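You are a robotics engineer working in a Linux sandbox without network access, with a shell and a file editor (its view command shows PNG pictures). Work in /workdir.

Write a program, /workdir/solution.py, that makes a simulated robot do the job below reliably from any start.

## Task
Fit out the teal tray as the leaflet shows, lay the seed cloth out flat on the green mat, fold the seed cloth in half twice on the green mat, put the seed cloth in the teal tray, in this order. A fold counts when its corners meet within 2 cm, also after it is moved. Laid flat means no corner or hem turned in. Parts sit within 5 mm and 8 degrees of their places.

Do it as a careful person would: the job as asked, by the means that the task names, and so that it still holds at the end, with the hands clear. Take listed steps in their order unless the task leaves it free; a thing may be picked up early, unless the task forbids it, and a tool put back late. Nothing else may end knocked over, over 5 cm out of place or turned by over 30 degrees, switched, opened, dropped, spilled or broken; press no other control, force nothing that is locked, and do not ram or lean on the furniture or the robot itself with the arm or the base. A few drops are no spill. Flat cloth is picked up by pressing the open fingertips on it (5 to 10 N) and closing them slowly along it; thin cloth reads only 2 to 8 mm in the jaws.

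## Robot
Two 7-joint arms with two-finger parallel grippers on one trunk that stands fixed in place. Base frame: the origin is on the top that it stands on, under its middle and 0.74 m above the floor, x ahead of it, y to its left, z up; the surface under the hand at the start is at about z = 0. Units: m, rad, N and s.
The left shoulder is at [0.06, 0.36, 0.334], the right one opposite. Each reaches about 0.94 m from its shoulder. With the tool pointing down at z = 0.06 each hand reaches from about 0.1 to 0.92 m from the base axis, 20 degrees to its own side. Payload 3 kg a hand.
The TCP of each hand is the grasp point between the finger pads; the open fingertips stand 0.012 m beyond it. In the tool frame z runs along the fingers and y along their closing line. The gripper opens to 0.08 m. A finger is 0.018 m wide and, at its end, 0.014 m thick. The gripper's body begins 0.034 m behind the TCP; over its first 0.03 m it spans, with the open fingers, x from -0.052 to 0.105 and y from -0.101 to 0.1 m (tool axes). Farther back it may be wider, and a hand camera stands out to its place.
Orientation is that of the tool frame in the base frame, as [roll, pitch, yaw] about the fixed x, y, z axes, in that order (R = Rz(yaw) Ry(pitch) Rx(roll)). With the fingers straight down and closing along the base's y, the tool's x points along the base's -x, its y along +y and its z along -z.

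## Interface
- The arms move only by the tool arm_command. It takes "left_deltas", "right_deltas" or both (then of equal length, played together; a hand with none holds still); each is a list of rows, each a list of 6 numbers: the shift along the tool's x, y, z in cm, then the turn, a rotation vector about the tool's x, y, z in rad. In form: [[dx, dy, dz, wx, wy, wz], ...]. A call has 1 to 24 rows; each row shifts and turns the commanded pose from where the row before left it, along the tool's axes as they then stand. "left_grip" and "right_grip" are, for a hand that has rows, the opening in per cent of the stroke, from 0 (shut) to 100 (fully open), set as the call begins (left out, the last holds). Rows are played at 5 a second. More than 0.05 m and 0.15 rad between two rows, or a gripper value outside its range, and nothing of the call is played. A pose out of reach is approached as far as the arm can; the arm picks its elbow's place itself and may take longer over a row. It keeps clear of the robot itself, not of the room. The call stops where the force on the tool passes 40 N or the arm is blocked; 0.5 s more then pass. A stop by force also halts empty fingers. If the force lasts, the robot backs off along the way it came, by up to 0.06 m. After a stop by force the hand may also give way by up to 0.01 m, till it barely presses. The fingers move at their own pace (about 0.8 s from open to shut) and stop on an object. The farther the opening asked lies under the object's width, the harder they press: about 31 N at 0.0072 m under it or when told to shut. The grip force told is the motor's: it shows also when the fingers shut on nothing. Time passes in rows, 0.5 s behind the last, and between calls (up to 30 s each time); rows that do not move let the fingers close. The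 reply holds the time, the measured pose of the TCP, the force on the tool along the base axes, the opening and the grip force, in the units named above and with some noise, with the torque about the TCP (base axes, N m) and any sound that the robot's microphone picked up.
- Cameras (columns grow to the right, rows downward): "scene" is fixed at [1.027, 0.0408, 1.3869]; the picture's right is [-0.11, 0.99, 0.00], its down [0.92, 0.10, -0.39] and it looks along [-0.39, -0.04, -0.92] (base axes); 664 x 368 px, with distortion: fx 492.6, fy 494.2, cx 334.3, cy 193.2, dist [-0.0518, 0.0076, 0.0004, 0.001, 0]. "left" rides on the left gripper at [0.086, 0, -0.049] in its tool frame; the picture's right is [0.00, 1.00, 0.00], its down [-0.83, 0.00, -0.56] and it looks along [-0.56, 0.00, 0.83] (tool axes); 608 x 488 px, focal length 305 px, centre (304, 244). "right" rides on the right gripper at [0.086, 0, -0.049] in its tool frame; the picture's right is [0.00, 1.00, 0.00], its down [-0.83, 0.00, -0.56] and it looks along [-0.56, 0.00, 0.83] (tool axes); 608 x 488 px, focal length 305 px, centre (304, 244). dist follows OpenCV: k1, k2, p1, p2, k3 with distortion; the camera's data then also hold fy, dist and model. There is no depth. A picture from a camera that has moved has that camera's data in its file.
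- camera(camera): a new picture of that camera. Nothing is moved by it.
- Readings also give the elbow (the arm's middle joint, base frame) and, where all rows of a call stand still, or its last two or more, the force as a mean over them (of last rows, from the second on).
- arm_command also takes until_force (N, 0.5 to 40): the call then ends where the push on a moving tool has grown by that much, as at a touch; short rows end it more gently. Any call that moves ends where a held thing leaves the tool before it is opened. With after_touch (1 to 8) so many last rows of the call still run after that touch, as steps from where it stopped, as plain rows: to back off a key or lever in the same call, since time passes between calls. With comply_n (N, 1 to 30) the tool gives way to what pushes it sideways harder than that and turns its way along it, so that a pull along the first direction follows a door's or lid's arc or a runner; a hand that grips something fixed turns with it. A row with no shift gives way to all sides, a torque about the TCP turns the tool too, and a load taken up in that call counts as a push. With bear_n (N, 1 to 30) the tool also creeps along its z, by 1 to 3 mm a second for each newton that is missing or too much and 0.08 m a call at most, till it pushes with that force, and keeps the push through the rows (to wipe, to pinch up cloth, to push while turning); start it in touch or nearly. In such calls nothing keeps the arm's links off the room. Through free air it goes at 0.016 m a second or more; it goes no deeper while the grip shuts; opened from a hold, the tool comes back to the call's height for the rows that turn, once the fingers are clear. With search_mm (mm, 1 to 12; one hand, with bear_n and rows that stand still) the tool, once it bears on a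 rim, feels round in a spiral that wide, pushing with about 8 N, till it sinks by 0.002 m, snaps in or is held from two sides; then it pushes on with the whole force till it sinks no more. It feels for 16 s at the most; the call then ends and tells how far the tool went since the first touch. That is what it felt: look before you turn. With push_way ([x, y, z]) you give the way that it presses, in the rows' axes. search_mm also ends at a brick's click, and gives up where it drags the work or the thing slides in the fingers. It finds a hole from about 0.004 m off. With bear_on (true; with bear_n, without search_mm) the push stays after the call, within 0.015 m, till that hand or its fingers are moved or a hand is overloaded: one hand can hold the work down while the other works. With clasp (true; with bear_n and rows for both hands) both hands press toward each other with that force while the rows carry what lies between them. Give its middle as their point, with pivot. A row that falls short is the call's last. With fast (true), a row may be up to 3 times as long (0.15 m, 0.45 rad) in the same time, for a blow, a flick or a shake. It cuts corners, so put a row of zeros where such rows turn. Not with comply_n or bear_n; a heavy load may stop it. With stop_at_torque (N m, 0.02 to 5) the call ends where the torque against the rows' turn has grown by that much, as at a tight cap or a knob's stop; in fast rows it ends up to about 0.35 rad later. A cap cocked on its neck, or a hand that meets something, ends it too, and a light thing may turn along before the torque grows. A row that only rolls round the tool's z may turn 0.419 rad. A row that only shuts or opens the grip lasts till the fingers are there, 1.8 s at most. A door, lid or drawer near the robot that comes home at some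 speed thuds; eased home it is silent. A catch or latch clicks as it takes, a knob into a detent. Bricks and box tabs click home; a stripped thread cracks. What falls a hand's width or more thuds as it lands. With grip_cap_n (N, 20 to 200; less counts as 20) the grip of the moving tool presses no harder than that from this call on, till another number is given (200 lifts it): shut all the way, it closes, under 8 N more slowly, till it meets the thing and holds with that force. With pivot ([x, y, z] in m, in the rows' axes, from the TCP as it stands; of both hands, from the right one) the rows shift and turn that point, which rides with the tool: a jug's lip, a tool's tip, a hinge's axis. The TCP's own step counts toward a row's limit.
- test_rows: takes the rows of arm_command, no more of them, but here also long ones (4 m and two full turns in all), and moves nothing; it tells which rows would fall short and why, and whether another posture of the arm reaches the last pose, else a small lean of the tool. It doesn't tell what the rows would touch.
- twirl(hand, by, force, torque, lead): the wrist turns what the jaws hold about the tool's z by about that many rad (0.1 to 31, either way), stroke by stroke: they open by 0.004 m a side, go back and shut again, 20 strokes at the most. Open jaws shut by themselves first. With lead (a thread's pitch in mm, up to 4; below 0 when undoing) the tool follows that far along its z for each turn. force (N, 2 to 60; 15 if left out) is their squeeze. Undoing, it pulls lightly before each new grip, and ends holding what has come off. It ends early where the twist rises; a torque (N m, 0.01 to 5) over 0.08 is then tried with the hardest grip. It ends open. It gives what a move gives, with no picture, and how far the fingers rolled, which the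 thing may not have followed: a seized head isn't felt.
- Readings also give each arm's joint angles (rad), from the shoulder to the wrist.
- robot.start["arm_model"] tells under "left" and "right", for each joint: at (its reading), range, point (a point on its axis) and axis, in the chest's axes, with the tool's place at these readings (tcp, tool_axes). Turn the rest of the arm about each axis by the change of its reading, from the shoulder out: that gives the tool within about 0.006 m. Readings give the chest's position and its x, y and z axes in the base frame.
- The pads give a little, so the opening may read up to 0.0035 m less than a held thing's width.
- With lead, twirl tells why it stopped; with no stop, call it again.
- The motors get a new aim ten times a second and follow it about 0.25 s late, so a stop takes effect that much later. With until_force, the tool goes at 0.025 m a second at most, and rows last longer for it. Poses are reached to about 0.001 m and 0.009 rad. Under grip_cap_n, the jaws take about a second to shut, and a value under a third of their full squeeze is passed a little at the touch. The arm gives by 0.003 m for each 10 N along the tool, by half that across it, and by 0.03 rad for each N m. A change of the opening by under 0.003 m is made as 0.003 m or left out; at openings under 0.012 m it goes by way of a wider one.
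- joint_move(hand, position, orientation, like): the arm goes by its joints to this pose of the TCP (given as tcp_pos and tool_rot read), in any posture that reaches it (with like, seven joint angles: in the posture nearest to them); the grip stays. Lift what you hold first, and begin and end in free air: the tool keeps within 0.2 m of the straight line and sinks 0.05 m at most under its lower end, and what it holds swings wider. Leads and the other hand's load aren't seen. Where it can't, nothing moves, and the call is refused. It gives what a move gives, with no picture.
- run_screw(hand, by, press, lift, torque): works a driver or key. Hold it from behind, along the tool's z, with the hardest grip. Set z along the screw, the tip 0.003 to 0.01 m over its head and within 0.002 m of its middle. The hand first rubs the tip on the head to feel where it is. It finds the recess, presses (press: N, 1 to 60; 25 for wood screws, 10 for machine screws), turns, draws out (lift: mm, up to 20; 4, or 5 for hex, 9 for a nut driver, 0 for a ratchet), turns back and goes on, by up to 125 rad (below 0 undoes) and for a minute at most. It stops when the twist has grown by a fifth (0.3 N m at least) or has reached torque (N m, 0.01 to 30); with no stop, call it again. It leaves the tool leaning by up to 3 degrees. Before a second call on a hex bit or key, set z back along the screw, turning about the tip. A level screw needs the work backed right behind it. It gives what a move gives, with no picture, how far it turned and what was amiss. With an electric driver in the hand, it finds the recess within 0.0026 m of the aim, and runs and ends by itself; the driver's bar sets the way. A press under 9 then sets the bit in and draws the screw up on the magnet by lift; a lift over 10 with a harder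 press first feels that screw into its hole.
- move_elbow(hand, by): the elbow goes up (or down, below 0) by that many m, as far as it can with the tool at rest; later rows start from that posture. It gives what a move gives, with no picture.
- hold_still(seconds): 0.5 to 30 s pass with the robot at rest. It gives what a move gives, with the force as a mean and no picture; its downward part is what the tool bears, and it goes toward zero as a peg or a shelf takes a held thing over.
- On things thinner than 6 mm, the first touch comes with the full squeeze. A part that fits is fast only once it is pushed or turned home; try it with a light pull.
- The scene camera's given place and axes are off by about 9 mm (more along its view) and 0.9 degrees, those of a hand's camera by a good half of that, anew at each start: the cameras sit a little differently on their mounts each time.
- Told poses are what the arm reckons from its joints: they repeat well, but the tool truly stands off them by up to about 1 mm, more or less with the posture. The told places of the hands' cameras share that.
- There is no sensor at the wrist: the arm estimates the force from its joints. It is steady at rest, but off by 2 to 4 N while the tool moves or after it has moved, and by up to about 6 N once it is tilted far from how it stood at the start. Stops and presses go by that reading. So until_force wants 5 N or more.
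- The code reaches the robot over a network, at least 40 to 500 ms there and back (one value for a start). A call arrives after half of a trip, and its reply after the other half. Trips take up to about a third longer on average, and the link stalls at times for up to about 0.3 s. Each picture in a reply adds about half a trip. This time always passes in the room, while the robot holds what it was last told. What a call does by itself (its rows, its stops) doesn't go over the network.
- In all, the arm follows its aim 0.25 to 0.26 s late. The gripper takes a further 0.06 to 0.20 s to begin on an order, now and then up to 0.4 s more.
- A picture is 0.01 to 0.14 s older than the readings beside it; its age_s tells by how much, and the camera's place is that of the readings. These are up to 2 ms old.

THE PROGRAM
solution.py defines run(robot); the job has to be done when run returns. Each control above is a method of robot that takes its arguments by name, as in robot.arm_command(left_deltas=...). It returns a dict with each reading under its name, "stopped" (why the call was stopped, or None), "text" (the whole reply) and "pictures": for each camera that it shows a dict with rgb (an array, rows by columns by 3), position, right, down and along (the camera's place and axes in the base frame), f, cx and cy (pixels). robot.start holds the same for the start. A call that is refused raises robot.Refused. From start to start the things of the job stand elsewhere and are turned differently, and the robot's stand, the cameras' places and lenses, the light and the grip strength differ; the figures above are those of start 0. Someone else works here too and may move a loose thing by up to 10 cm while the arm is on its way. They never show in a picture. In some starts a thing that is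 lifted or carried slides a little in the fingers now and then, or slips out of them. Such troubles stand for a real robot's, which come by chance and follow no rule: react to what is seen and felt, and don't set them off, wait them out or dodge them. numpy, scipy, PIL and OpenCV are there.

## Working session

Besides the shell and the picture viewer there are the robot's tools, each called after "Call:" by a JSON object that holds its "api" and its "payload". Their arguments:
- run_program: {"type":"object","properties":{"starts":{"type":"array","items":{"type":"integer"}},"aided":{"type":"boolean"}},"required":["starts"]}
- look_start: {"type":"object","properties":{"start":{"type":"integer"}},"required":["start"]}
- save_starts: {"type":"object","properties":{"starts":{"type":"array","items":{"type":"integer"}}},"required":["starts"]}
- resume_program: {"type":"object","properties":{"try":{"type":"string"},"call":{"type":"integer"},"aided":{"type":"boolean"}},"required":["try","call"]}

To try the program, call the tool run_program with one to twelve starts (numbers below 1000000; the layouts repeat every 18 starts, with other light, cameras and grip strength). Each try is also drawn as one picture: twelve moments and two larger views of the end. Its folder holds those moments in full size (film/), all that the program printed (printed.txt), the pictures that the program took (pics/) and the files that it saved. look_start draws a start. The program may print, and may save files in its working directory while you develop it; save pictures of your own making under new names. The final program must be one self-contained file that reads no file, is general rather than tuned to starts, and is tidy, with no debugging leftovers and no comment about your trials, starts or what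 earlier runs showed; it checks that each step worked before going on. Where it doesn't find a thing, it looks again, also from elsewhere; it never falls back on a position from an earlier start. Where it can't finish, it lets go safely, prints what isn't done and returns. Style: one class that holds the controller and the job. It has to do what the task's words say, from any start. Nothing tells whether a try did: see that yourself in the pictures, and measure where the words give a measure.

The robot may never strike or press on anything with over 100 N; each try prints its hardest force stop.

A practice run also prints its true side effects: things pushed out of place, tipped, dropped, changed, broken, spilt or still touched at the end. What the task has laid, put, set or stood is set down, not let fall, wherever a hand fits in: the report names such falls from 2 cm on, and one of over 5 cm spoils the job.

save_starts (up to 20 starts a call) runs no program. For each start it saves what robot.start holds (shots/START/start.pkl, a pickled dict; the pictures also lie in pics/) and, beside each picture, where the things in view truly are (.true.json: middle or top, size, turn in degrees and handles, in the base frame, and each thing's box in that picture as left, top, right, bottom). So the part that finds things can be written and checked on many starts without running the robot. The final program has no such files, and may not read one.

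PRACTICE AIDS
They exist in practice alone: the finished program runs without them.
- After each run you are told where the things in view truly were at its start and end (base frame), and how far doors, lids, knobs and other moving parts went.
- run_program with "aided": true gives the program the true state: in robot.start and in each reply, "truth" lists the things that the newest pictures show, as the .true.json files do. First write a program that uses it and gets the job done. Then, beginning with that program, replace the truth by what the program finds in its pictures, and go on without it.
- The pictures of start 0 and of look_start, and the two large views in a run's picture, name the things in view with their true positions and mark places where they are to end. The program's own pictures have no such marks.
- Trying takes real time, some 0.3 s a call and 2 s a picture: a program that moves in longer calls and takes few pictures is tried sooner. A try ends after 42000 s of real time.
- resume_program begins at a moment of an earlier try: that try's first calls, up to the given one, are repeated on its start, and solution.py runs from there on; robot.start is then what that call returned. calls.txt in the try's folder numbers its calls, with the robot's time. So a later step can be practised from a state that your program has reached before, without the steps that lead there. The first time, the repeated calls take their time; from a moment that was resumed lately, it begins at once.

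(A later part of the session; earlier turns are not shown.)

View /workdir/v/m0.png

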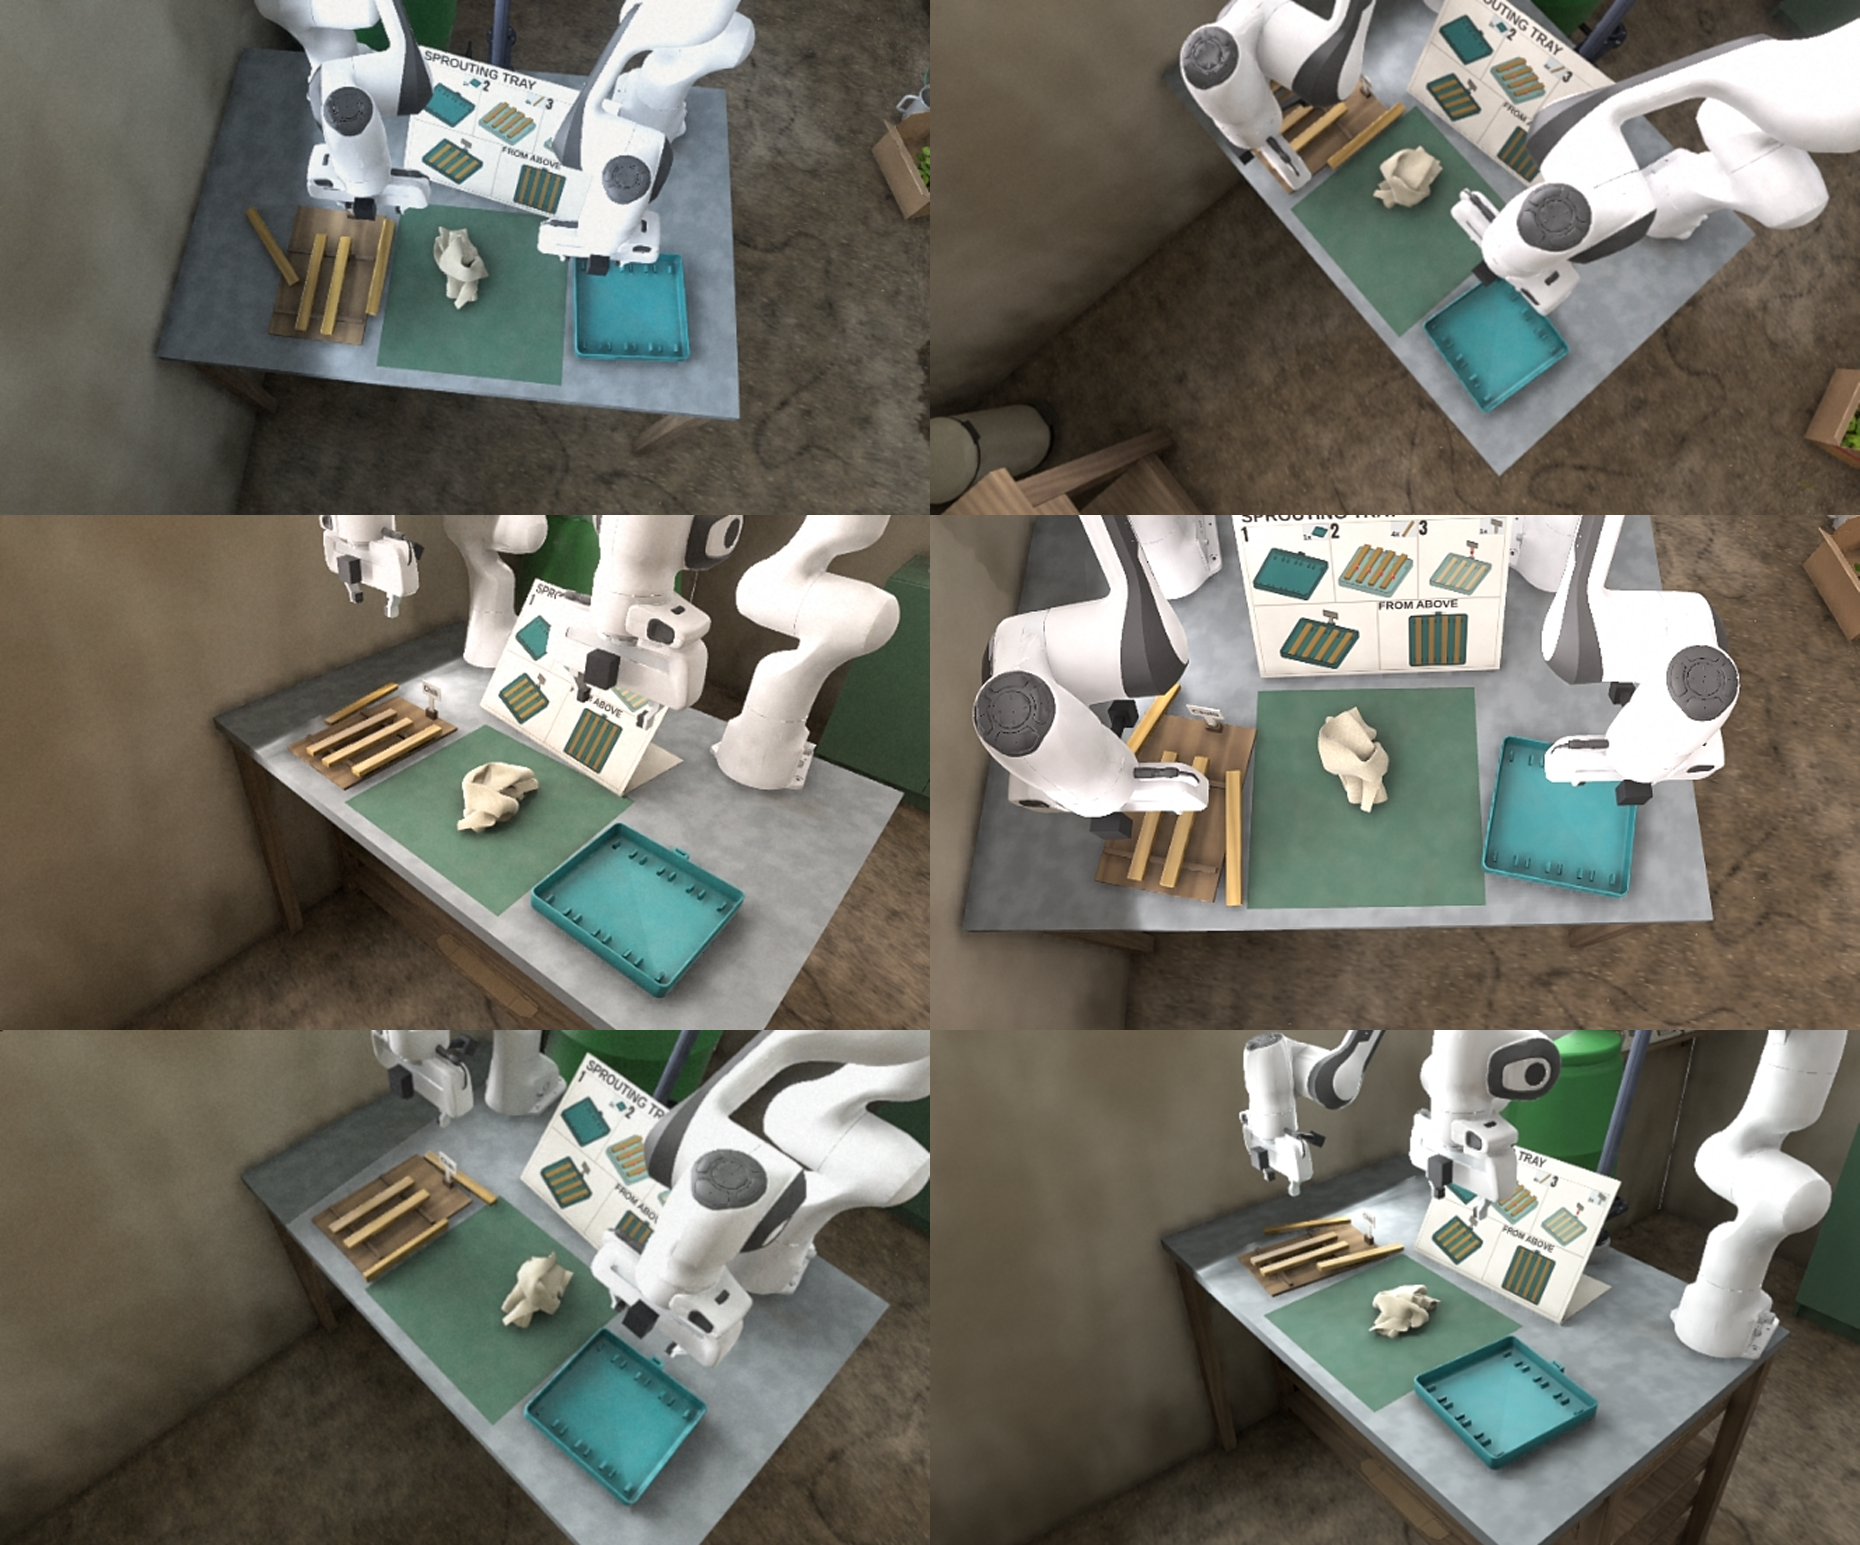

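View /workdir/v/m1.png

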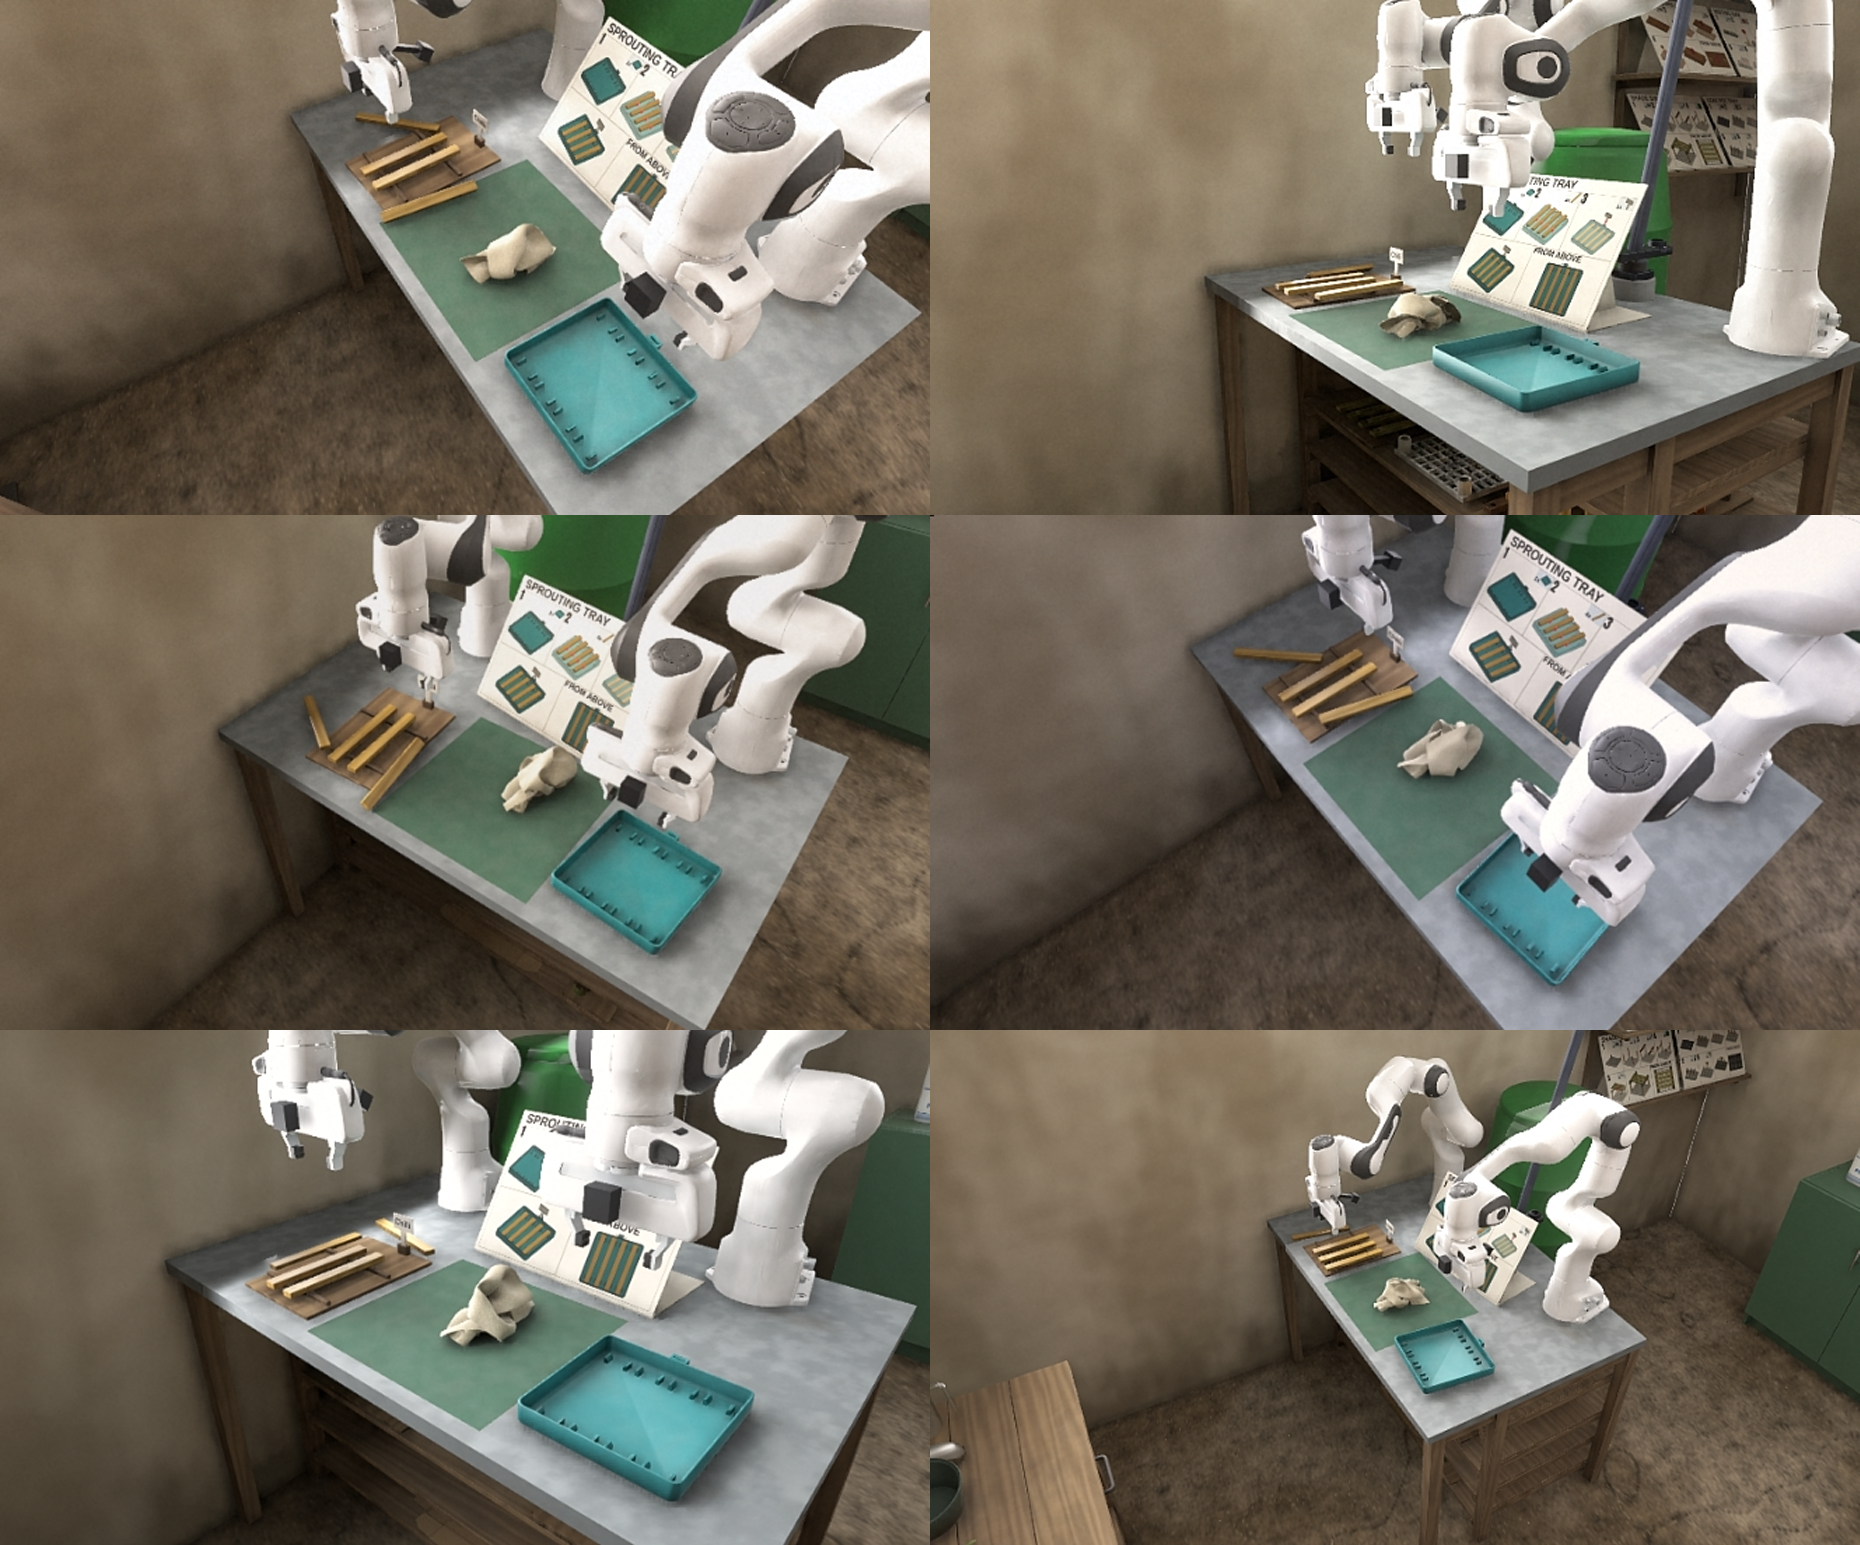

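View /workdir/v/m2.png

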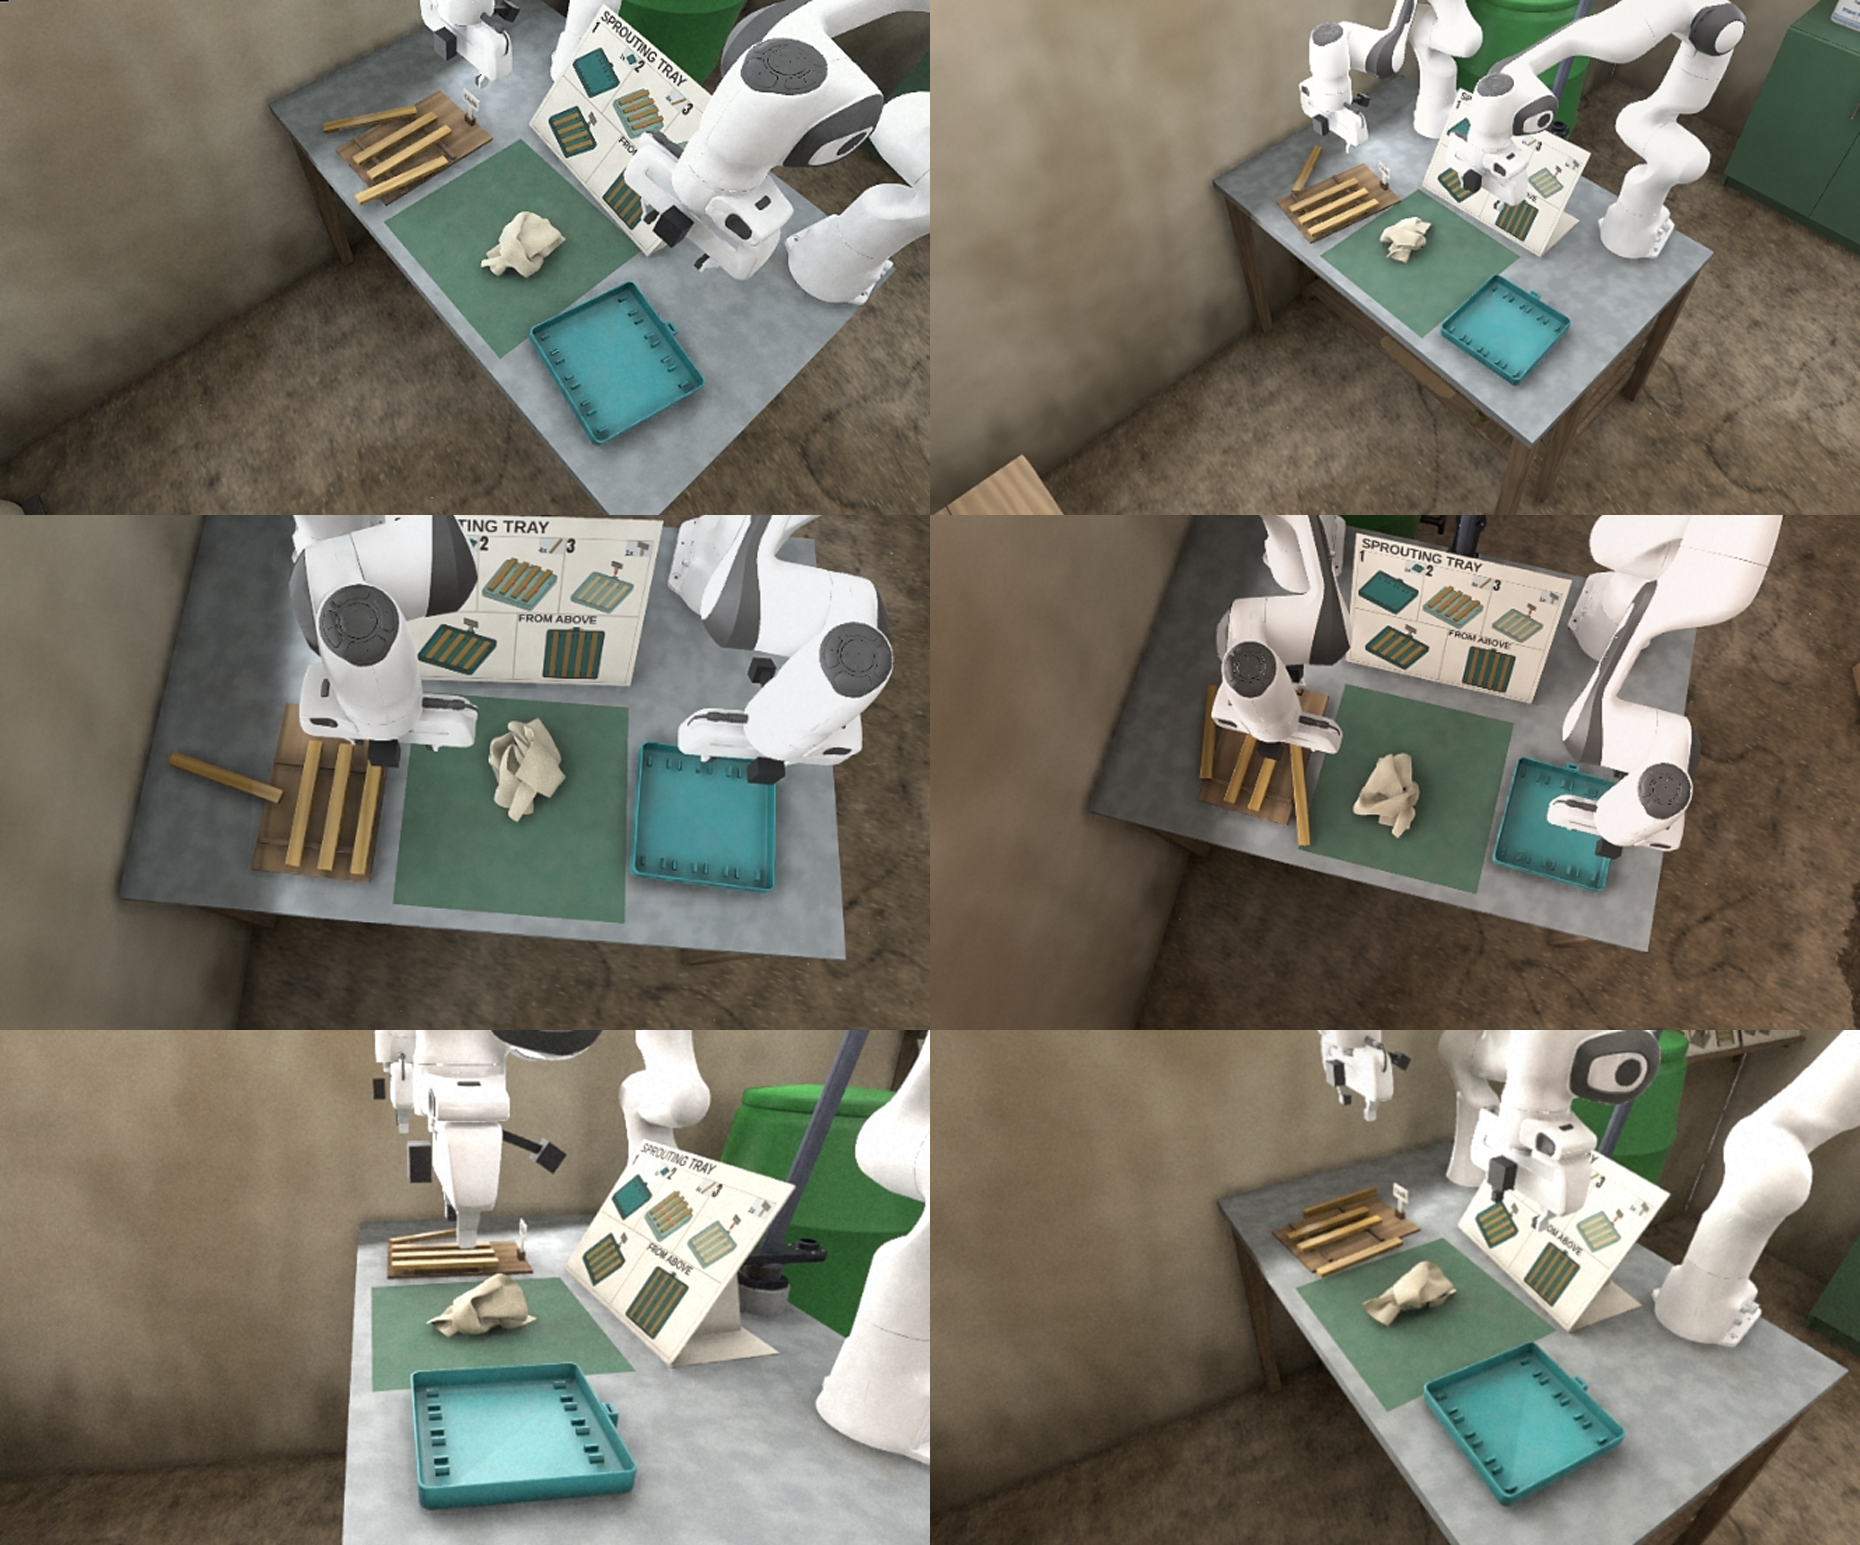

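```bash
cd /workdir; python3 -c "
import json,pickle
for i in range(18):
    s=pickle.load(open(f'shots/{i}/start.pkl','rb'))
    print('---',i,s['left_tcp_pos'],s['right_tcp_pos'],s['pictures']['scene']['position'],s['pictures']['scene']['f'], s['pictures']['left']['f'], s['pictures']['right']['f'], 'dist' in s['pictures']['left'])
    seen=set()
    for c in ['scene','right','left']:
        for t in json.load(open(f'shots/{i}/pics/000_{c}.true.json'))['things']:
            t.pop('box',None)
            k=json.dumps(t)
            if k in seen: continue
            seen.add(k)
            if t['name']=='seed cloth': print('  cloth',t['centre'],t['top_z'],t['own_corners'])
            elif t['name']=='bamboo lath': print('  lath',t['centre'],t['yaw'],t['tilt'],t['size'],t['foot_top_z'])
            else: print('  ',*t.values())
"
```

```text
--- 0 [0.5264, 0.2074, 0.2583] [0.4888, -0.1835, 0.3083] [1.027  0.0408 1.3869] 492.6 304.9 304.9 False
   teal tray [0.513, 0.325, 0.016] [0.23, 0.244, 0.032] 94.0 0 [0.0, 0.032]
  lath [0.463, -0.451, 0.012] 130.0 4 [0.024, 0.218, 0.012] [0.0, 0.023]
  lath [0.539, -0.345, 0.022] 89.0 0 [0.024, 0.218, 0.012] [0.016, 0.028]
  lath [0.54, -0.291, 0.022] 89.0 0 [0.024, 0.218, 0.012] [0.016, 0.028]
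  lath [0.484, -0.207, 0.01] -92.0 25 [0.024, 0.218, 0.012] [0.0, 0.021]
  cloth [0.461, -0.041, 0.025] 0.076 [[0.562, -0.03, 0.008], [0.491, -0.025, 0.001], [0.372, -0.034, 0.001], [0.482, -0.079, 0.03]]
   green mat [0.51, 0.005, 0.0] [0.38, 0.38] 90.0
   teal tray [0.519, 0.325, 0.016] [0.224, 0.224] 94.0
   parts board [0.51, -0.318, 0.014] [0.2, 0.3, 0.028] 89.0 0 [0.0, 0.028]
   leaflet [0.202, 0.034, 0.133] [0.42, 0.193, 0.265] 77.0 0 [0.0, 0.265]
--- 1 [0.5063, 0.2052, 0.3475] [0.6567, -0.1821, 0.3073] [0.6913 0.1854 1.0863] 358.6 304.9 304.9 False
   teal tray [0.537, 0.33, 0.016] [0.23, 0.244, 0.032] 84.0 0 [0.0, 0.032]
  lath [0.475, -0.436, 0.006] -90.0 0 [0.024, 0.218, 0.012] [0.0, 0.012]
  lath [0.56, -0.337, 0.022] 90.0 0 [0.024, 0.218, 0.012] [0.016, 0.028]
  lath [0.56, -0.283, 0.022] 90.0 0 [0.024, 0.218, 0.012] [0.016, 0.028]
  lath [0.457, -0.2, 0.01] 90.0 24 [0.024, 0.218, 0.012] [0.0, 0.021]
   white seed label [0.391, -0.28, 0.049] [0.056, 0.002, 0.082] 90.0 2 [0.008, 0.09]
  cloth [0.449, -0.056, 0.022] 0.06 [[0.538, -0.081, 0.011], [0.474, -0.035, 0.001], [0.375, -0.03, 0.001], [0.477, -0.103, 0.001]]
   green mat [0.51, 0.005, 0.0] [0.38, 0.38] 90.0
   teal tray [0.544, 0.33, 0.016] [0.224, 0.224] 84.0
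   parts board [0.53, -0.31, 0.014] [0.2, 0.3, 0.028] 90.0 0 [0.0, 0.028]
--- 2 [0.5426, 0.2857, 0.3085] [0.5576, -0.1802, 0.3252] [1.1379 0.6036 0.6671] 420.2 304.9 304.9 False
   teal tray [0.536, 0.38, 0.016] [0.23, 0.244, 0.032] 88.0 0 [0.0, 0.032]
  lath [0.459, -0.391, 0.006] -82.0 0 [0.024, 0.218, 0.012] [0.0, 0.012]
  lath [0.56, -0.287, 0.022] 90.0 0 [0.024, 0.218, 0.012] [0.016, 0.028]
  lath [0.56, -0.233, 0.022] 90.0 0 [0.024, 0.218, 0.012] [0.016, 0.028]
  lath [0.537, -0.169, 0.022] -90.0 0 [0.024, 0.218, 0.012] [0.016, 0.028]
   white seed label [0.391, -0.23, 0.049] [0.056, 0.002, 0.082] 90.0 2 [0.008, 0.09]
  cloth [0.506, 0.066, 0.024] 0.067 [[0.611, 0.073, 0.005], [0.519, 0.092, 0.001], [0.425, 0.088, 0.001], [0.503, 0.024, 0.001]]
   green mat [0.51, 0.055, 0.0] [0.38, 0.38] 90.0
   teal tray [0.542, 0.38, 0.016] [0.224, 0.224] 88.0
   parts board [0.53, -0.26, 0.014] [0.2, 0.3, 0.028] 90.0 0 [0.0, 0.028]
--- 3 [0.5687, 0.3439, 0.239] [0.6172, -0.2597, 0.3003] [0.8599 0.0577 1.1054] 492.6 304.9 304.9 False
   teal tray [0.552, 0.326, 0.016] [0.23, 0.244, 0.032] 78.0 0 [0.0, 0.032]
  lath [0.406, -0.376, 0.018] 65.0 4 [0.024, 0.218, 0.012] [0.003, 0.032]
  lath [0.549, -0.34, 0.022] 79.0 0 [0.024, 0.218, 0.012] [0.016, 0.028]
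  lath [0.559, -0.287, 0.022] 79.0 0 [0.024, 0.218, 0.012] [0.016, 0.028]
  lath [0.586, -0.208, 0.015] -88.0 5 [0.024, 0.218, 0.012] [0.0, 0.031]
   white seed label [0.393, -0.252, 0.049] [0.056, 0.002, 0.082] 79.0 2 [0.008, 0.09]
  cloth [0.453, -0.013, 0.026] 0.075 [[0.55, 0.013, 0.021], [0.487, 0.009, 0.001], [0.355, -0.012, 0.001], [0.481, -0.047, 0.016]]
   green mat [0.51, 0.005, 0.0] [0.38, 0.38] 90.0
   teal tray [0.559, 0.324, 0.016] [0.224, 0.224] 78.0
   parts board [0.524, -0.308, 0.014] [0.2, 0.3, 0.028] 79.0 0 [0.0, 0.028]
--- 4 [0.5161, 0.344, 0.2703] [0.4998, -0.1478, 0.3368] [0.9439 0.4495 0.9292] 388.7 304.9 304.9 False
   teal tray [0.522, 0.372, 0.016] [0.23, 0.244, 0.032] 94.0 0 [0.0, 0.032]
  lath [0.356, -0.233, 0.006] 4.0 0 [0.024, 0.218, 0.012] [0.0, 0.012]
  lath [0.56, -0.287, 0.022] 90.0 0 [0.024, 0.218, 0.012] [0.016, 0.028]
  lath [0.56, -0.233, 0.022] 90.0 0 [0.024, 0.218, 0.012] [0.016, 0.028]
  lath [0.577, -0.146, 0.012] 175.0 90 [0.024, 0.218, 0.012] [0.0, 0.024]
   white seed label [0.391, -0.23, 0.049] [0.056, 0.002, 0.082] 90.0 2 [0.008, 0.09]
  cloth [0.447, 0.104, 0.026] 0.078 [[0.55, 0.122, 0.013], [0.466, 0.117, 0.001], [0.357, 0.12, 0.001], [0.464, 0.063, 0.04]]
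   green mat [0.51, 0.055, 0.0] [0.38, 0.38] 90.0
   teal tray [0.528, 0.372, 0.016] [0.224, 0.224] 94.0
   parts board [0.53, -0.26, 0.014] [0.2, 0.3, 0.028] 90.0 0 [0.0, 0.028]
--- 5 [0.5185, 0.1, 0.3467] [0.58, -0.3548, 0.2423] [1.215  0.7983 0.8233] 492.6 304.9 304.9 False
   teal tray [0.509, 0.225, 0.016] [0.23, 0.244, 0.032] 83.0 0 [0.0, 0.032]
  lath [0.424, -0.535, 0.011] 61.0 5 [0.024, 0.218, 0.012] [0.0, 0.022]
  lath [0.519, -0.441, 0.022] 84.0 0 [0.024, 0.218, 0.012] [0.016, 0.028]
  lath [0.525, -0.387, 0.022] 84.0 0 [0.024, 0.218, 0.012] [0.016, 0.028]
  lath [0.422, -0.312, 0.019] -98.0 4 [0.024, 0.218, 0.012] [0.005, 0.034]
   white seed label [0.357, -0.366, 0.049] [0.056, 0.002, 0.082] 84.0 2 [0.008, 0.09]
  cloth [0.474, -0.092, 0.021] 0.06 [[0.575, -0.084, 0.012], [0.502, -0.07, 0.001], [0.387, -0.08, 0.001], [0.489, -0.13, 0.001]]
   green mat [0.51, -0.095, 0.0] [0.38, 0.38] 90.0
   teal tray [0.515, 0.224, 0.016] [0.224, 0.224] 83.0
   parts board [0.492, -0.411, 0.014] [0.2, 0.3, 0.028] 84.0 0 [0.0, 0.028]
--- 6 [0.5568, 0.3759, 0.2822] [0.6487, -0.2091, 0.264] [0.9336 0.5602 0.8227] 384.8 304.9 304.9 False
   teal tray [0.542, 0.334, 0.016] [0.23, 0.244, 0.032] 89.0 0 [0.0, 0.032]
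  lath [0.52, -0.45, 0.011] 40.0 3 [0.024, 0.218, 0.012] [0.0, 0.023]
  lath [0.563, -0.325, 0.022] 94.0 0 [0.024, 0.218, 0.012] [0.016, 0.028]
  lath [0.559, -0.271, 0.022] 94.0 0 [0.024, 0.218, 0.012] [0.016, 0.028]
  lath [0.582, -0.175, 0.011] 85.0 26 [0.024, 0.218, 0.012] [0.0, 0.021]
   white seed label [0.391, -0.279, 0.049] [0.056, 0.002, 0.082] 94.0 2 [0.008, 0.09]
  cloth [0.52, 0.046, 0.025] 0.081 [[0.619, 0.007, 0.027], [0.556, 0.053, 0.001], [0.426, 0.064, 0.001], [0.55, 0.011, 0.037]]
   teal tray [0.549, 0.334, 0.016] [0.224, 0.224] 89.0
   parts board [0.531, -0.3, 0.014] [0.2, 0.3, 0.028] 94.0 0 [0.0, 0.028]
--- 7 [0.5456, 0.1256, 0.2529] [0.478, -0.2018, 0.3282] [1.2256 0.9711 0.3833] 492.6 304.9 304.9 False
   teal tray [0.508, 0.233, 0.016] [0.23, 0.244, 0.032] 88.0 0 [0.0, 0.032]
  lath [0.456, -0.515, 0.018] 108.0 37 [0.024, 0.218, 0.012] [0.0, 0.035]
  lath [0.548, -0.435, 0.022] 89.0 0 [0.024, 0.218, 0.012] [0.016, 0.028]
  lath [0.549, -0.381, 0.022] 89.0 0 [0.024, 0.218, 0.012] [0.016, 0.028]
  lath [0.512, -0.314, 0.022] 94.0 0 [0.024, 0.218, 0.012] [0.016, 0.028]
   white seed label [0.381, -0.374, 0.049] [0.056, 0.002, 0.082] 89.0 2 [0.008, 0.09]
  cloth [0.515, -0.073, 0.024] 0.07 [[0.618, -0.055, 0.026], [0.548, -0.05, 0.001], [0.447, -0.044, 0.001], [0.551, -0.106, 0.001]]
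   green mat [0.51, -0.095, 0.0] [0.38, 0.38] 90.0
   teal tray [0.515, 0.232, 0.016] [0.224, 0.224] 88.0
   parts board [0.519, -0.408, 0.014] [0.2, 0.3, 0.028] 89.0 0 [0.0, 0.028]
   leaflet [0.195, -0.077, 0.133] [0.42, 0.193, 0.265] 90.0 0 [0.0, 0.265]
--- 8 [0.5929, 0.316, 0.2456] [0.5723, -0.1759, 0.2711] [1.3537 0.5532 1.0481] 492.6 304.9 304.9 False
   teal tray [0.53, 0.331, 0.016] [0.23, 0.244, 0.032] 84.0 0 [0.0, 0.032]
  lath [0.58, -0.466, 0.016] 148.0 5 [0.024, 0.218, 0.012] [0.0, 0.032]
  lath [0.547, -0.345, 0.022] 94.0 0 [0.024, 0.218, 0.012] [0.016, 0.028]
  lath [0.543, -0.291, 0.022] 94.0 0 [0.024, 0.218, 0.012] [0.016, 0.028]
  lath [0.599, -0.211, 0.016] 101.0 40 [0.024, 0.218, 0.012] [0.0, 0.033]
   white seed label [0.374, -0.3, 0.049] [0.056, 0.002, 0.082] 94.0 2 [0.008, 0.09]
  cloth [0.433, 0.049, 0.026] 0.078 [[0.541, 0.042, 0.011], [0.457, 0.052, 0.002], [0.346, 0.091, 0.001], [0.447, 0.005, 0.024]]
   green mat [0.51, 0.005, 0.0] [0.38, 0.38] 90.0
   teal tray [0.537, 0.33, 0.016] [0.224, 0.224] 84.0
   parts board [0.515, -0.32, 0.014] [0.2, 0.3, 0.028] 94.0 0 [0.0, 0.028]
   leaflet [0.196, -0.021, 0.133] [0.42, 0.193, 0.265] 81.0 0 [0.0, 0.265]
--- 9 [0.5877, 0.3429, 0.2529] [0.5106, -0.2298, 0.266] [0.9199 0.4265 0.9298] 387.4 304.9 304.9 False
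   teal tray [0.514, 0.329, 0.016] [0.23, 0.244, 0.032] 95.0 0 [0.0, 0.032]
  lath [0.581, -0.47, 0.011] -138.0 3 [0.024, 0.218, 0.012] [0.0, 0.022]
  lath [0.539, -0.342, 0.022] 90.0 0 [0.024, 0.218, 0.012] [0.016, 0.028]
  lath [0.539, -0.288, 0.022] 90.0 0 [0.024, 0.218, 0.012] [0.016, 0.028]
  lath [0.509, -0.213, 0.016] 76.0 8 [0.024, 0.218, 0.012] [0.0, 0.032]
   white seed label [0.37, -0.286, 0.049] [0.056, 0.002, 0.082] 90.0 2 [0.008, 0.09]
  cloth [0.452, -0.017, 0.021] 0.073 [[0.558, -0.043, 0.018], [0.473, -0.025, 0.001], [0.359, -0.014, 0.001], [0.484, -0.042, 0.034]]
   green mat [0.51, 0.005, 0.0] [0.38, 0.38] 90.0
   teal tray [0.521, 0.33, 0.016] [0.224, 0.224] 95.0
   parts board [0.509, -0.315, 0.014] [0.2, 0.3, 0.028] 90.0 0 [0.0, 0.028]
   leaflet [0.163, -0.013, 0.133] [0.42, 0.193, 0.265] 91.0 0 [0.0, 0.265]
--- 10 [0.5767, 0.3438, 0.2467] [0.6575, -0.1136, 0.2886] [1.1768 0.681  0.5366] 457.3 304.9 304.9 False
   teal tray [0.533, 0.38, 0.016] [0.23, 0.244, 0.032] 90.0 0 [0.0, 0.032]
  lath [0.497, -0.38, 0.006] -90.0 0 [0.024, 0.218, 0.012] [0.0, 0.012]
  lath [0.56, -0.287, 0.022] 90.0 0 [0.024, 0.218, 0.012] [0.016, 0.028]
  lath [0.56, -0.233, 0.022] 90.0 0 [0.024, 0.218, 0.012] [0.016, 0.028]
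  lath [0.326, -0.303, 0.006] -13.0 0 [0.024, 0.218, 0.012] [0.0, 0.012]
   white seed label [0.391, -0.23, 0.049] [0.056, 0.002, 0.082] 90.0 2 [0.008, 0.09]
  cloth [0.478, 0.079, 0.027] 0.088 [[0.579, 0.058, 0.011], [0.503, 0.089, 0.001], [0.398, 0.093, 0.001], [0.481, 0.034, 0.029]]
   teal tray [0.54, 0.38, 0.016] [0.224, 0.224] 90.0
   parts board [0.53, -0.26, 0.014] [0.2, 0.3, 0.028] 90.0 0 [0.0, 0.028]
--- 11 [0.5128, 0.3739, 0.3007] [0.6802, -0.1051, 0.2561] [1.3832 1.5878 1.4683] 492.6 304.9 304.9 False
   teal tray [0.529, 0.371, 0.016] [0.23, 0.244, 0.032] 83.0 0 [0.0, 0.032]
  lath [0.586, -0.407, 0.006] -100.0 0 [0.024, 0.218, 0.012] [0.0, 0.012]
  lath [0.56, -0.287, 0.022] 90.0 0 [0.024, 0.218, 0.012] [0.016, 0.028]
  lath [0.56, -0.233, 0.022] 90.0 0 [0.024, 0.218, 0.012] [0.016, 0.028]
  lath [0.56, -0.179, 0.022] 90.0 0 [0.024, 0.218, 0.012] [0.016, 0.028]
   white seed label [0.391, -0.23, 0.049] [0.056, 0.002, 0.082] 90.0 2 [0.008, 0.09]
  cloth [0.515, 0.068, 0.025] 0.069 [[0.613, 0.069, 0.009], [0.547, 0.085, 0.001], [0.436, 0.126, 0.001], [0.526, 0.015, 0.001]]
   green mat [0.51, 0.055, 0.0] [0.38, 0.38] 90.0
   teal tray [0.536, 0.371, 0.016] [0.224, 0.224] 83.0
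   parts board [0.53, -0.26, 0.014] [0.2, 0.3, 0.028] 90.0 0 [0.0, 0.028]
--- 12 [0.5023, 0.1913, 0.3363] [0.4871, -0.2844, 0.293] [0.9564 0.3122 0.9328] 384.6 304.9 304.9 False
   teal tray [0.536, 0.227, 0.016] [0.23, 0.244, 0.032] 79.0 0 [0.0, 0.032]
  lath [0.569, -0.535, 0.015] 63.0 5 [0.024, 0.218, 0.012] [0.0, 0.03]
  lath [0.556, -0.444, 0.022] 91.0 0 [0.024, 0.218, 0.012] [0.016, 0.028]
  lath [0.555, -0.39, 0.022] 91.0 0 [0.024, 0.218, 0.012] [0.016, 0.028]
  lath [0.612, -0.336, 0.022] 86.0 4 [0.024, 0.218, 0.012] [0.008, 0.035]
   white seed label [0.386, -0.39, 0.049] [0.056, 0.002, 0.082] 91.0 2 [0.008, 0.09]
  cloth [0.513, -0.054, 0.021] 0.067 [[0.611, -0.07, 0.013], [0.545, -0.035, 0.001], [0.427, -0.02, 0.001], [0.536, -0.104, 0.001]]
   green mat [0.51, -0.095, 0.0] [0.38, 0.38] 90.0
   teal tray [0.542, 0.225, 0.016] [0.224, 0.224] 79.0
   parts board [0.526, -0.417, 0.014] [0.2, 0.3, 0.028] 91.0 0 [0.0, 0.028]
   leaflet [0.208, -0.085, 0.133] [0.42, 0.193, 0.265] 83.0 0 [0.0, 0.265]
--- 13 [0.5028, 0.1771, 0.3285] [0.5874, -0.2167, 0.3104] [1.4236 0.8596 1.359 ] 492.6 304.9 304.9 False
   teal tray [0.535, 0.322, 0.016] [0.23, 0.244, 0.032] 94.0 0 [0.0, 0.032]
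  lath [0.502, -0.472, 0.01] -58.0 3 [0.024, 0.218, 0.012] [0.0, 0.021]
  lath [0.55, -0.338, 0.022] 80.0 0 [0.024, 0.218, 0.012] [0.016, 0.028]
  lath [0.56, -0.284, 0.022] 80.0 0 [0.024, 0.218, 0.012] [0.016, 0.028]
  lath [0.569, -0.231, 0.022] 80.0 0 [0.024, 0.218, 0.012] [0.016, 0.028]
   white seed label [0.394, -0.251, 0.049] [0.056, 0.002, 0.082] 80.0 2 [0.008, 0.09]
  cloth [0.49, -0.059, 0.021] 0.064 [[0.587, -0.042, 0.018], [0.52, -0.035, 0.001], [0.401, -0.048, 0.001], [0.523, -0.089, 0.001]]
   green mat [0.51, 0.005, 0.0] [0.38, 0.38] 90.0
   teal tray [0.542, 0.322, 0.016] [0.224, 0.224] 94.0
   parts board [0.525, -0.306, 0.014] [0.2, 0.3, 0.028] 80.0 0 [0.0, 0.028]
   leaflet [0.202, 0.021, 0.133] [0.42, 0.193, 0.265] 93.0 0 [0.0, 0.265]
--- 14 [0.5014, 0.2926, 0.2771] [0.5349, -0.1632, 0.3324] [ 0.8256 -0.0397  1.1209] 492.6 304.9 304.9 False
   teal tray [0.507, 0.321, 0.016] [0.23, 0.244, 0.032] 87.0 0 [0.0, 0.032]
  lath [0.511, -0.497, 0.011] 165.0 2 [0.024, 0.218, 0.012] [0.0, 0.021]
  lath [0.546, -0.349, 0.022] 88.0 0 [0.024, 0.218, 0.012] [0.016, 0.028]
  lath [0.548, -0.295, 0.022] 88.0 0 [0.024, 0.218, 0.012] [0.016, 0.028]
  lath [0.549, -0.241, 0.022] 88.0 0 [0.024, 0.218, 0.012] [0.016, 0.028]
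  cloth [0.446, 0.018, 0.025] 0.082 [[0.547, 0.01, 0.008], [0.459, 0.01, 0.001], [0.386, 0.028, 0.001], [0.476, -0.001, 0.039]]
   green mat [0.51, 0.005, 0.0] [0.38, 0.38] 90.0
   teal tray [0.514, 0.321, 0.016] [0.224, 0.224] 87.0
   parts board [0.517, -0.321, 0.014] [0.2, 0.3, 0.028] 88.0 0 [0.0, 0.028]
   leaflet [0.194, -0.019, 0.133] [0.42, 0.193, 0.265] 93.0 0 [0.0, 0.265]
--- 15 [0.5828, 0.3508, 0.2885] [0.5643, -0.1993, 0.3253] [0.8734 0.0782 1.4303] 492.6 304.9 304.9 False
   teal tray [0.512, 0.328, 0.016] [0.23, 0.244, 0.032] 88.0 0 [0.0, 0.032]
  lath [0.503, -0.438, 0.014] 105.0 4 [0.024, 0.218, 0.012] [0.0, 0.029]
  lath [0.534, -0.343, 0.022] 88.0 0 [0.024, 0.218, 0.012] [0.016, 0.028]
  lath [0.536, -0.289, 0.022] 88.0 0 [0.024, 0.218, 0.012] [0.016, 0.028]
  lath [0.587, -0.211, 0.013] 111.0 8 [0.024, 0.218, 0.012] [0.0, 0.026]
   white seed label [0.367, -0.281, 0.049] [0.056, 0.002, 0.082] 88.0 2 [0.008, 0.09]
  cloth [0.535, -0.025, 0.021] 0.06 [[0.628, 0.011, 0.011], [0.568, 0.001, 0.001], [0.45, -0.004, 0.002], [0.571, -0.075, 0.001]]
   green mat [0.51, 0.005, 0.0] [0.38, 0.38] 90.0
   teal tray [0.519, 0.328, 0.016] [0.224, 0.224] 88.0
   parts board [0.505, -0.315, 0.014] [0.2, 0.3, 0.028] 88.0 0 [0.0, 0.028]
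--- 16 [0.5933, 0.2933, 0.2626] [0.6238, -0.2819, 0.2964] [0.6765 0.8655 0.4257] 418.7 304.9 304.9 False
   teal tray [0.529, 0.32, 0.016] [0.23, 0.244, 0.032] 88.0 0 [0.0, 0.032]
  lath [0.556, -0.466, 0.01] 117.0 4 [0.024, 0.218, 0.012] [0.0, 0.021]
  lath [0.544, -0.342, 0.022] 88.0 0 [0.024, 0.218, 0.012] [0.016, 0.028]
  lath [0.546, -0.288, 0.022] 88.0 0 [0.024, 0.218, 0.012] [0.016, 0.028]
  lath [0.548, -0.234, 0.022] 88.0 0 [0.024, 0.218, 0.012] [0.016, 0.028]
   white seed label [0.377, -0.28, 0.049] [0.056, 0.002, 0.082] 88.0 2 [0.008, 0.09]
  cloth [0.512, 0.004, 0.025] 0.08 [[0.61, 0.024, 0.013], [0.527, 0.016, 0.001], [0.417, 0.003, 0.001], [0.543, -0.028, 0.033]]
   green mat [0.51, 0.005, 0.0] [0.38, 0.38] 90.0
   teal tray [0.536, 0.32, 0.016] [0.224, 0.224] 88.0
   parts board [0.515, -0.314, 0.014] [0.2, 0.3, 0.028] 88.0 0 [0.0, 0.028]
--- 17 [0.467, 0.2283, 0.3015] [0.5281, -0.1532, 0.3457] [0.9726 0.7046 0.6764] 378.9 304.9 304.9 False
   teal tray [0.522, 0.37, 0.016] [0.23, 0.244, 0.032] 86.0 0 [0.0, 0.032]
  lath [0.461, -0.39, 0.012] -86.0 90 [0.024, 0.218, 0.012] [0.0, 0.024]
  lath [0.539, -0.297, 0.022] 95.0 0 [0.024, 0.218, 0.012] [0.016, 0.028]
  lath [0.535, -0.243, 0.022] 95.0 0 [0.024, 0.218, 0.012] [0.016, 0.028]
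  lath [0.529, -0.156, 0.006] -85.0 0 [0.024, 0.218, 0.012] [0.0, 0.012]
   white seed label [0.366, -0.255, 0.049] [0.056, 0.002, 0.082] 95.0 2 [0.008, 0.09]
  cloth [0.513, 0.03, 0.025] 0.074 [[0.621, 0.017, 0.031], [0.548, 0.04, 0.001], [0.424, 0.037, 0.001], [0.541, 0.002, 0.033]]
   green mat [0.51, 0.055, 0.0] [0.38, 0.38] 90.0
   teal tray [0.529, 0.37, 0.016] [0.224, 0.224] 86.0
   parts board [0.507, -0.273, 0.014] [0.2, 0.3, 0.028] 95.0 0 [0.0, 0.028]
   leaflet [0.189, 0.063, 0.133] [0.42, 0.193, 0.265] 84.0 0 [0.0, 0.265]
```

```bash
cd /workdir; mkdir -p dev; cat > dev/base.py <<'EOF'
import numpy as np, cv2, pickle
from scipy.spatial.transform import Rotation as Rot

def down(yaw=0.0, pitch=0.0, roll=0.0):
    """fingers down; yaw about base z; pitch>0 : fingers point toward heading"""
    return (Rot.from_euler('z', yaw) * Rot.from_euler('y', -pitch) * Rot.from_euler('x', roll)).as_matrix() @ np.diag([-1., 1, -1])

class Base:
    def __init__(self, robot):
        self.r = robot; self.s = robot.start; self.n = 0
    def pos(self, h): return np.array(self.s[h + '_tcp_pos'], float)
    def rot(self, h): return Rot.from_euler('xyz', self.s[h + '_tool_rot']).as_matrix()
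    def rows(self, h, p, R, n):
        p0, R0 = self.pos(h), self.rot(h)
        w = Rot.from_matrix(R0.T @ R).as_rotvec() / n
        out = []; Rk = R0
        for k in range(n):
            out.append([*map(float, 100 * Rk.T @ (np.array(p) - p0) / n), *map(float, w)])
            Rk = Rk @ Rot.from_rotvec(w).as_matrix()
        return out
    def move(self, step=0.045, **kw):
        t = {h: kw.pop(h) for h in ('left', 'right') if h in kw}
        t = {h: (np.array(p, float), self.rot(h) if R is None else R) for h, (p, R) in t.items()}
        n = 1
        for h, (p, R) in t.items():
            n = max(n, int(np.ceil(np.linalg.norm(p - self.pos(h)) / step)), int(np.ceil(Rot.from_matrix(self.rot(h).T @ R).magnitude() / 0.14)))
        rows = {h: self.rows(h, p, R, n) for h, (p, R) in t.items()}
        for k in range(0, n, 24):
            self.s = self.r.arm_command(**{h + '_deltas': v[k:k + 24] for h, v in rows.items()}, **kw)
            if self.s['stopped']: print('stopped', self.s['stopped']); break
        return self.s
    def pic(self, c):
        s = self.r.camera(camera=c)
        return s
EOF
cat > dev/e1.py <<'EOF'
import time
def run(robot):
    b = Base(robot)
    t=time.time()
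    b.move(left=([0.45,0.33,0.15],down(0)), right=([0.45,-0.3,0.15],down(0)))
    print(b.s['text'], b.s.keys(), b.s['pictures'].keys(), time.time()-t)
    s=b.pic('left'); print(s.keys(), s['text'])
    b.pic('right')
    b.move(left=([0.42,0.33,0.08],down(0)), right=([0.36,-0.29,0.14],down(0)))
    b.pic('left');b.pic('right');b.pic('scene')
    b.move(left=([0.43,0.33,0.10],down(0,-0.6)), right=([0.45,-0.29,0.2],down(0,0)))
    b.pic('left')
    b.move(left=([0.5,0.33,0.2],down(0,-0.6)), right=([0.45,-0.29,0.15],down(0,-0.9)))
    b.pic('left');b.pic('right')
    b.move(left=([0.5,0.33,0.25],down(0,0)), right=([0.5,-0.29,0.25],down(0,0)))
    b.move(left=([0.5,0.1,0.25],down(-1.5,0)))
    b.move(left=([0.42,0.0,0.2],down(-3.0,0)))
    print(b.s['text'])
    b.pic('left')
    b.move(left=([0.38,0.0,0.2],down(-3.0,0.4)))
    b.pic('left')
    print(b.s['text'],time.time()-t)
EOF
cat dev/base.py dev/e1.py > solution.py
```

```text
(no output)
```

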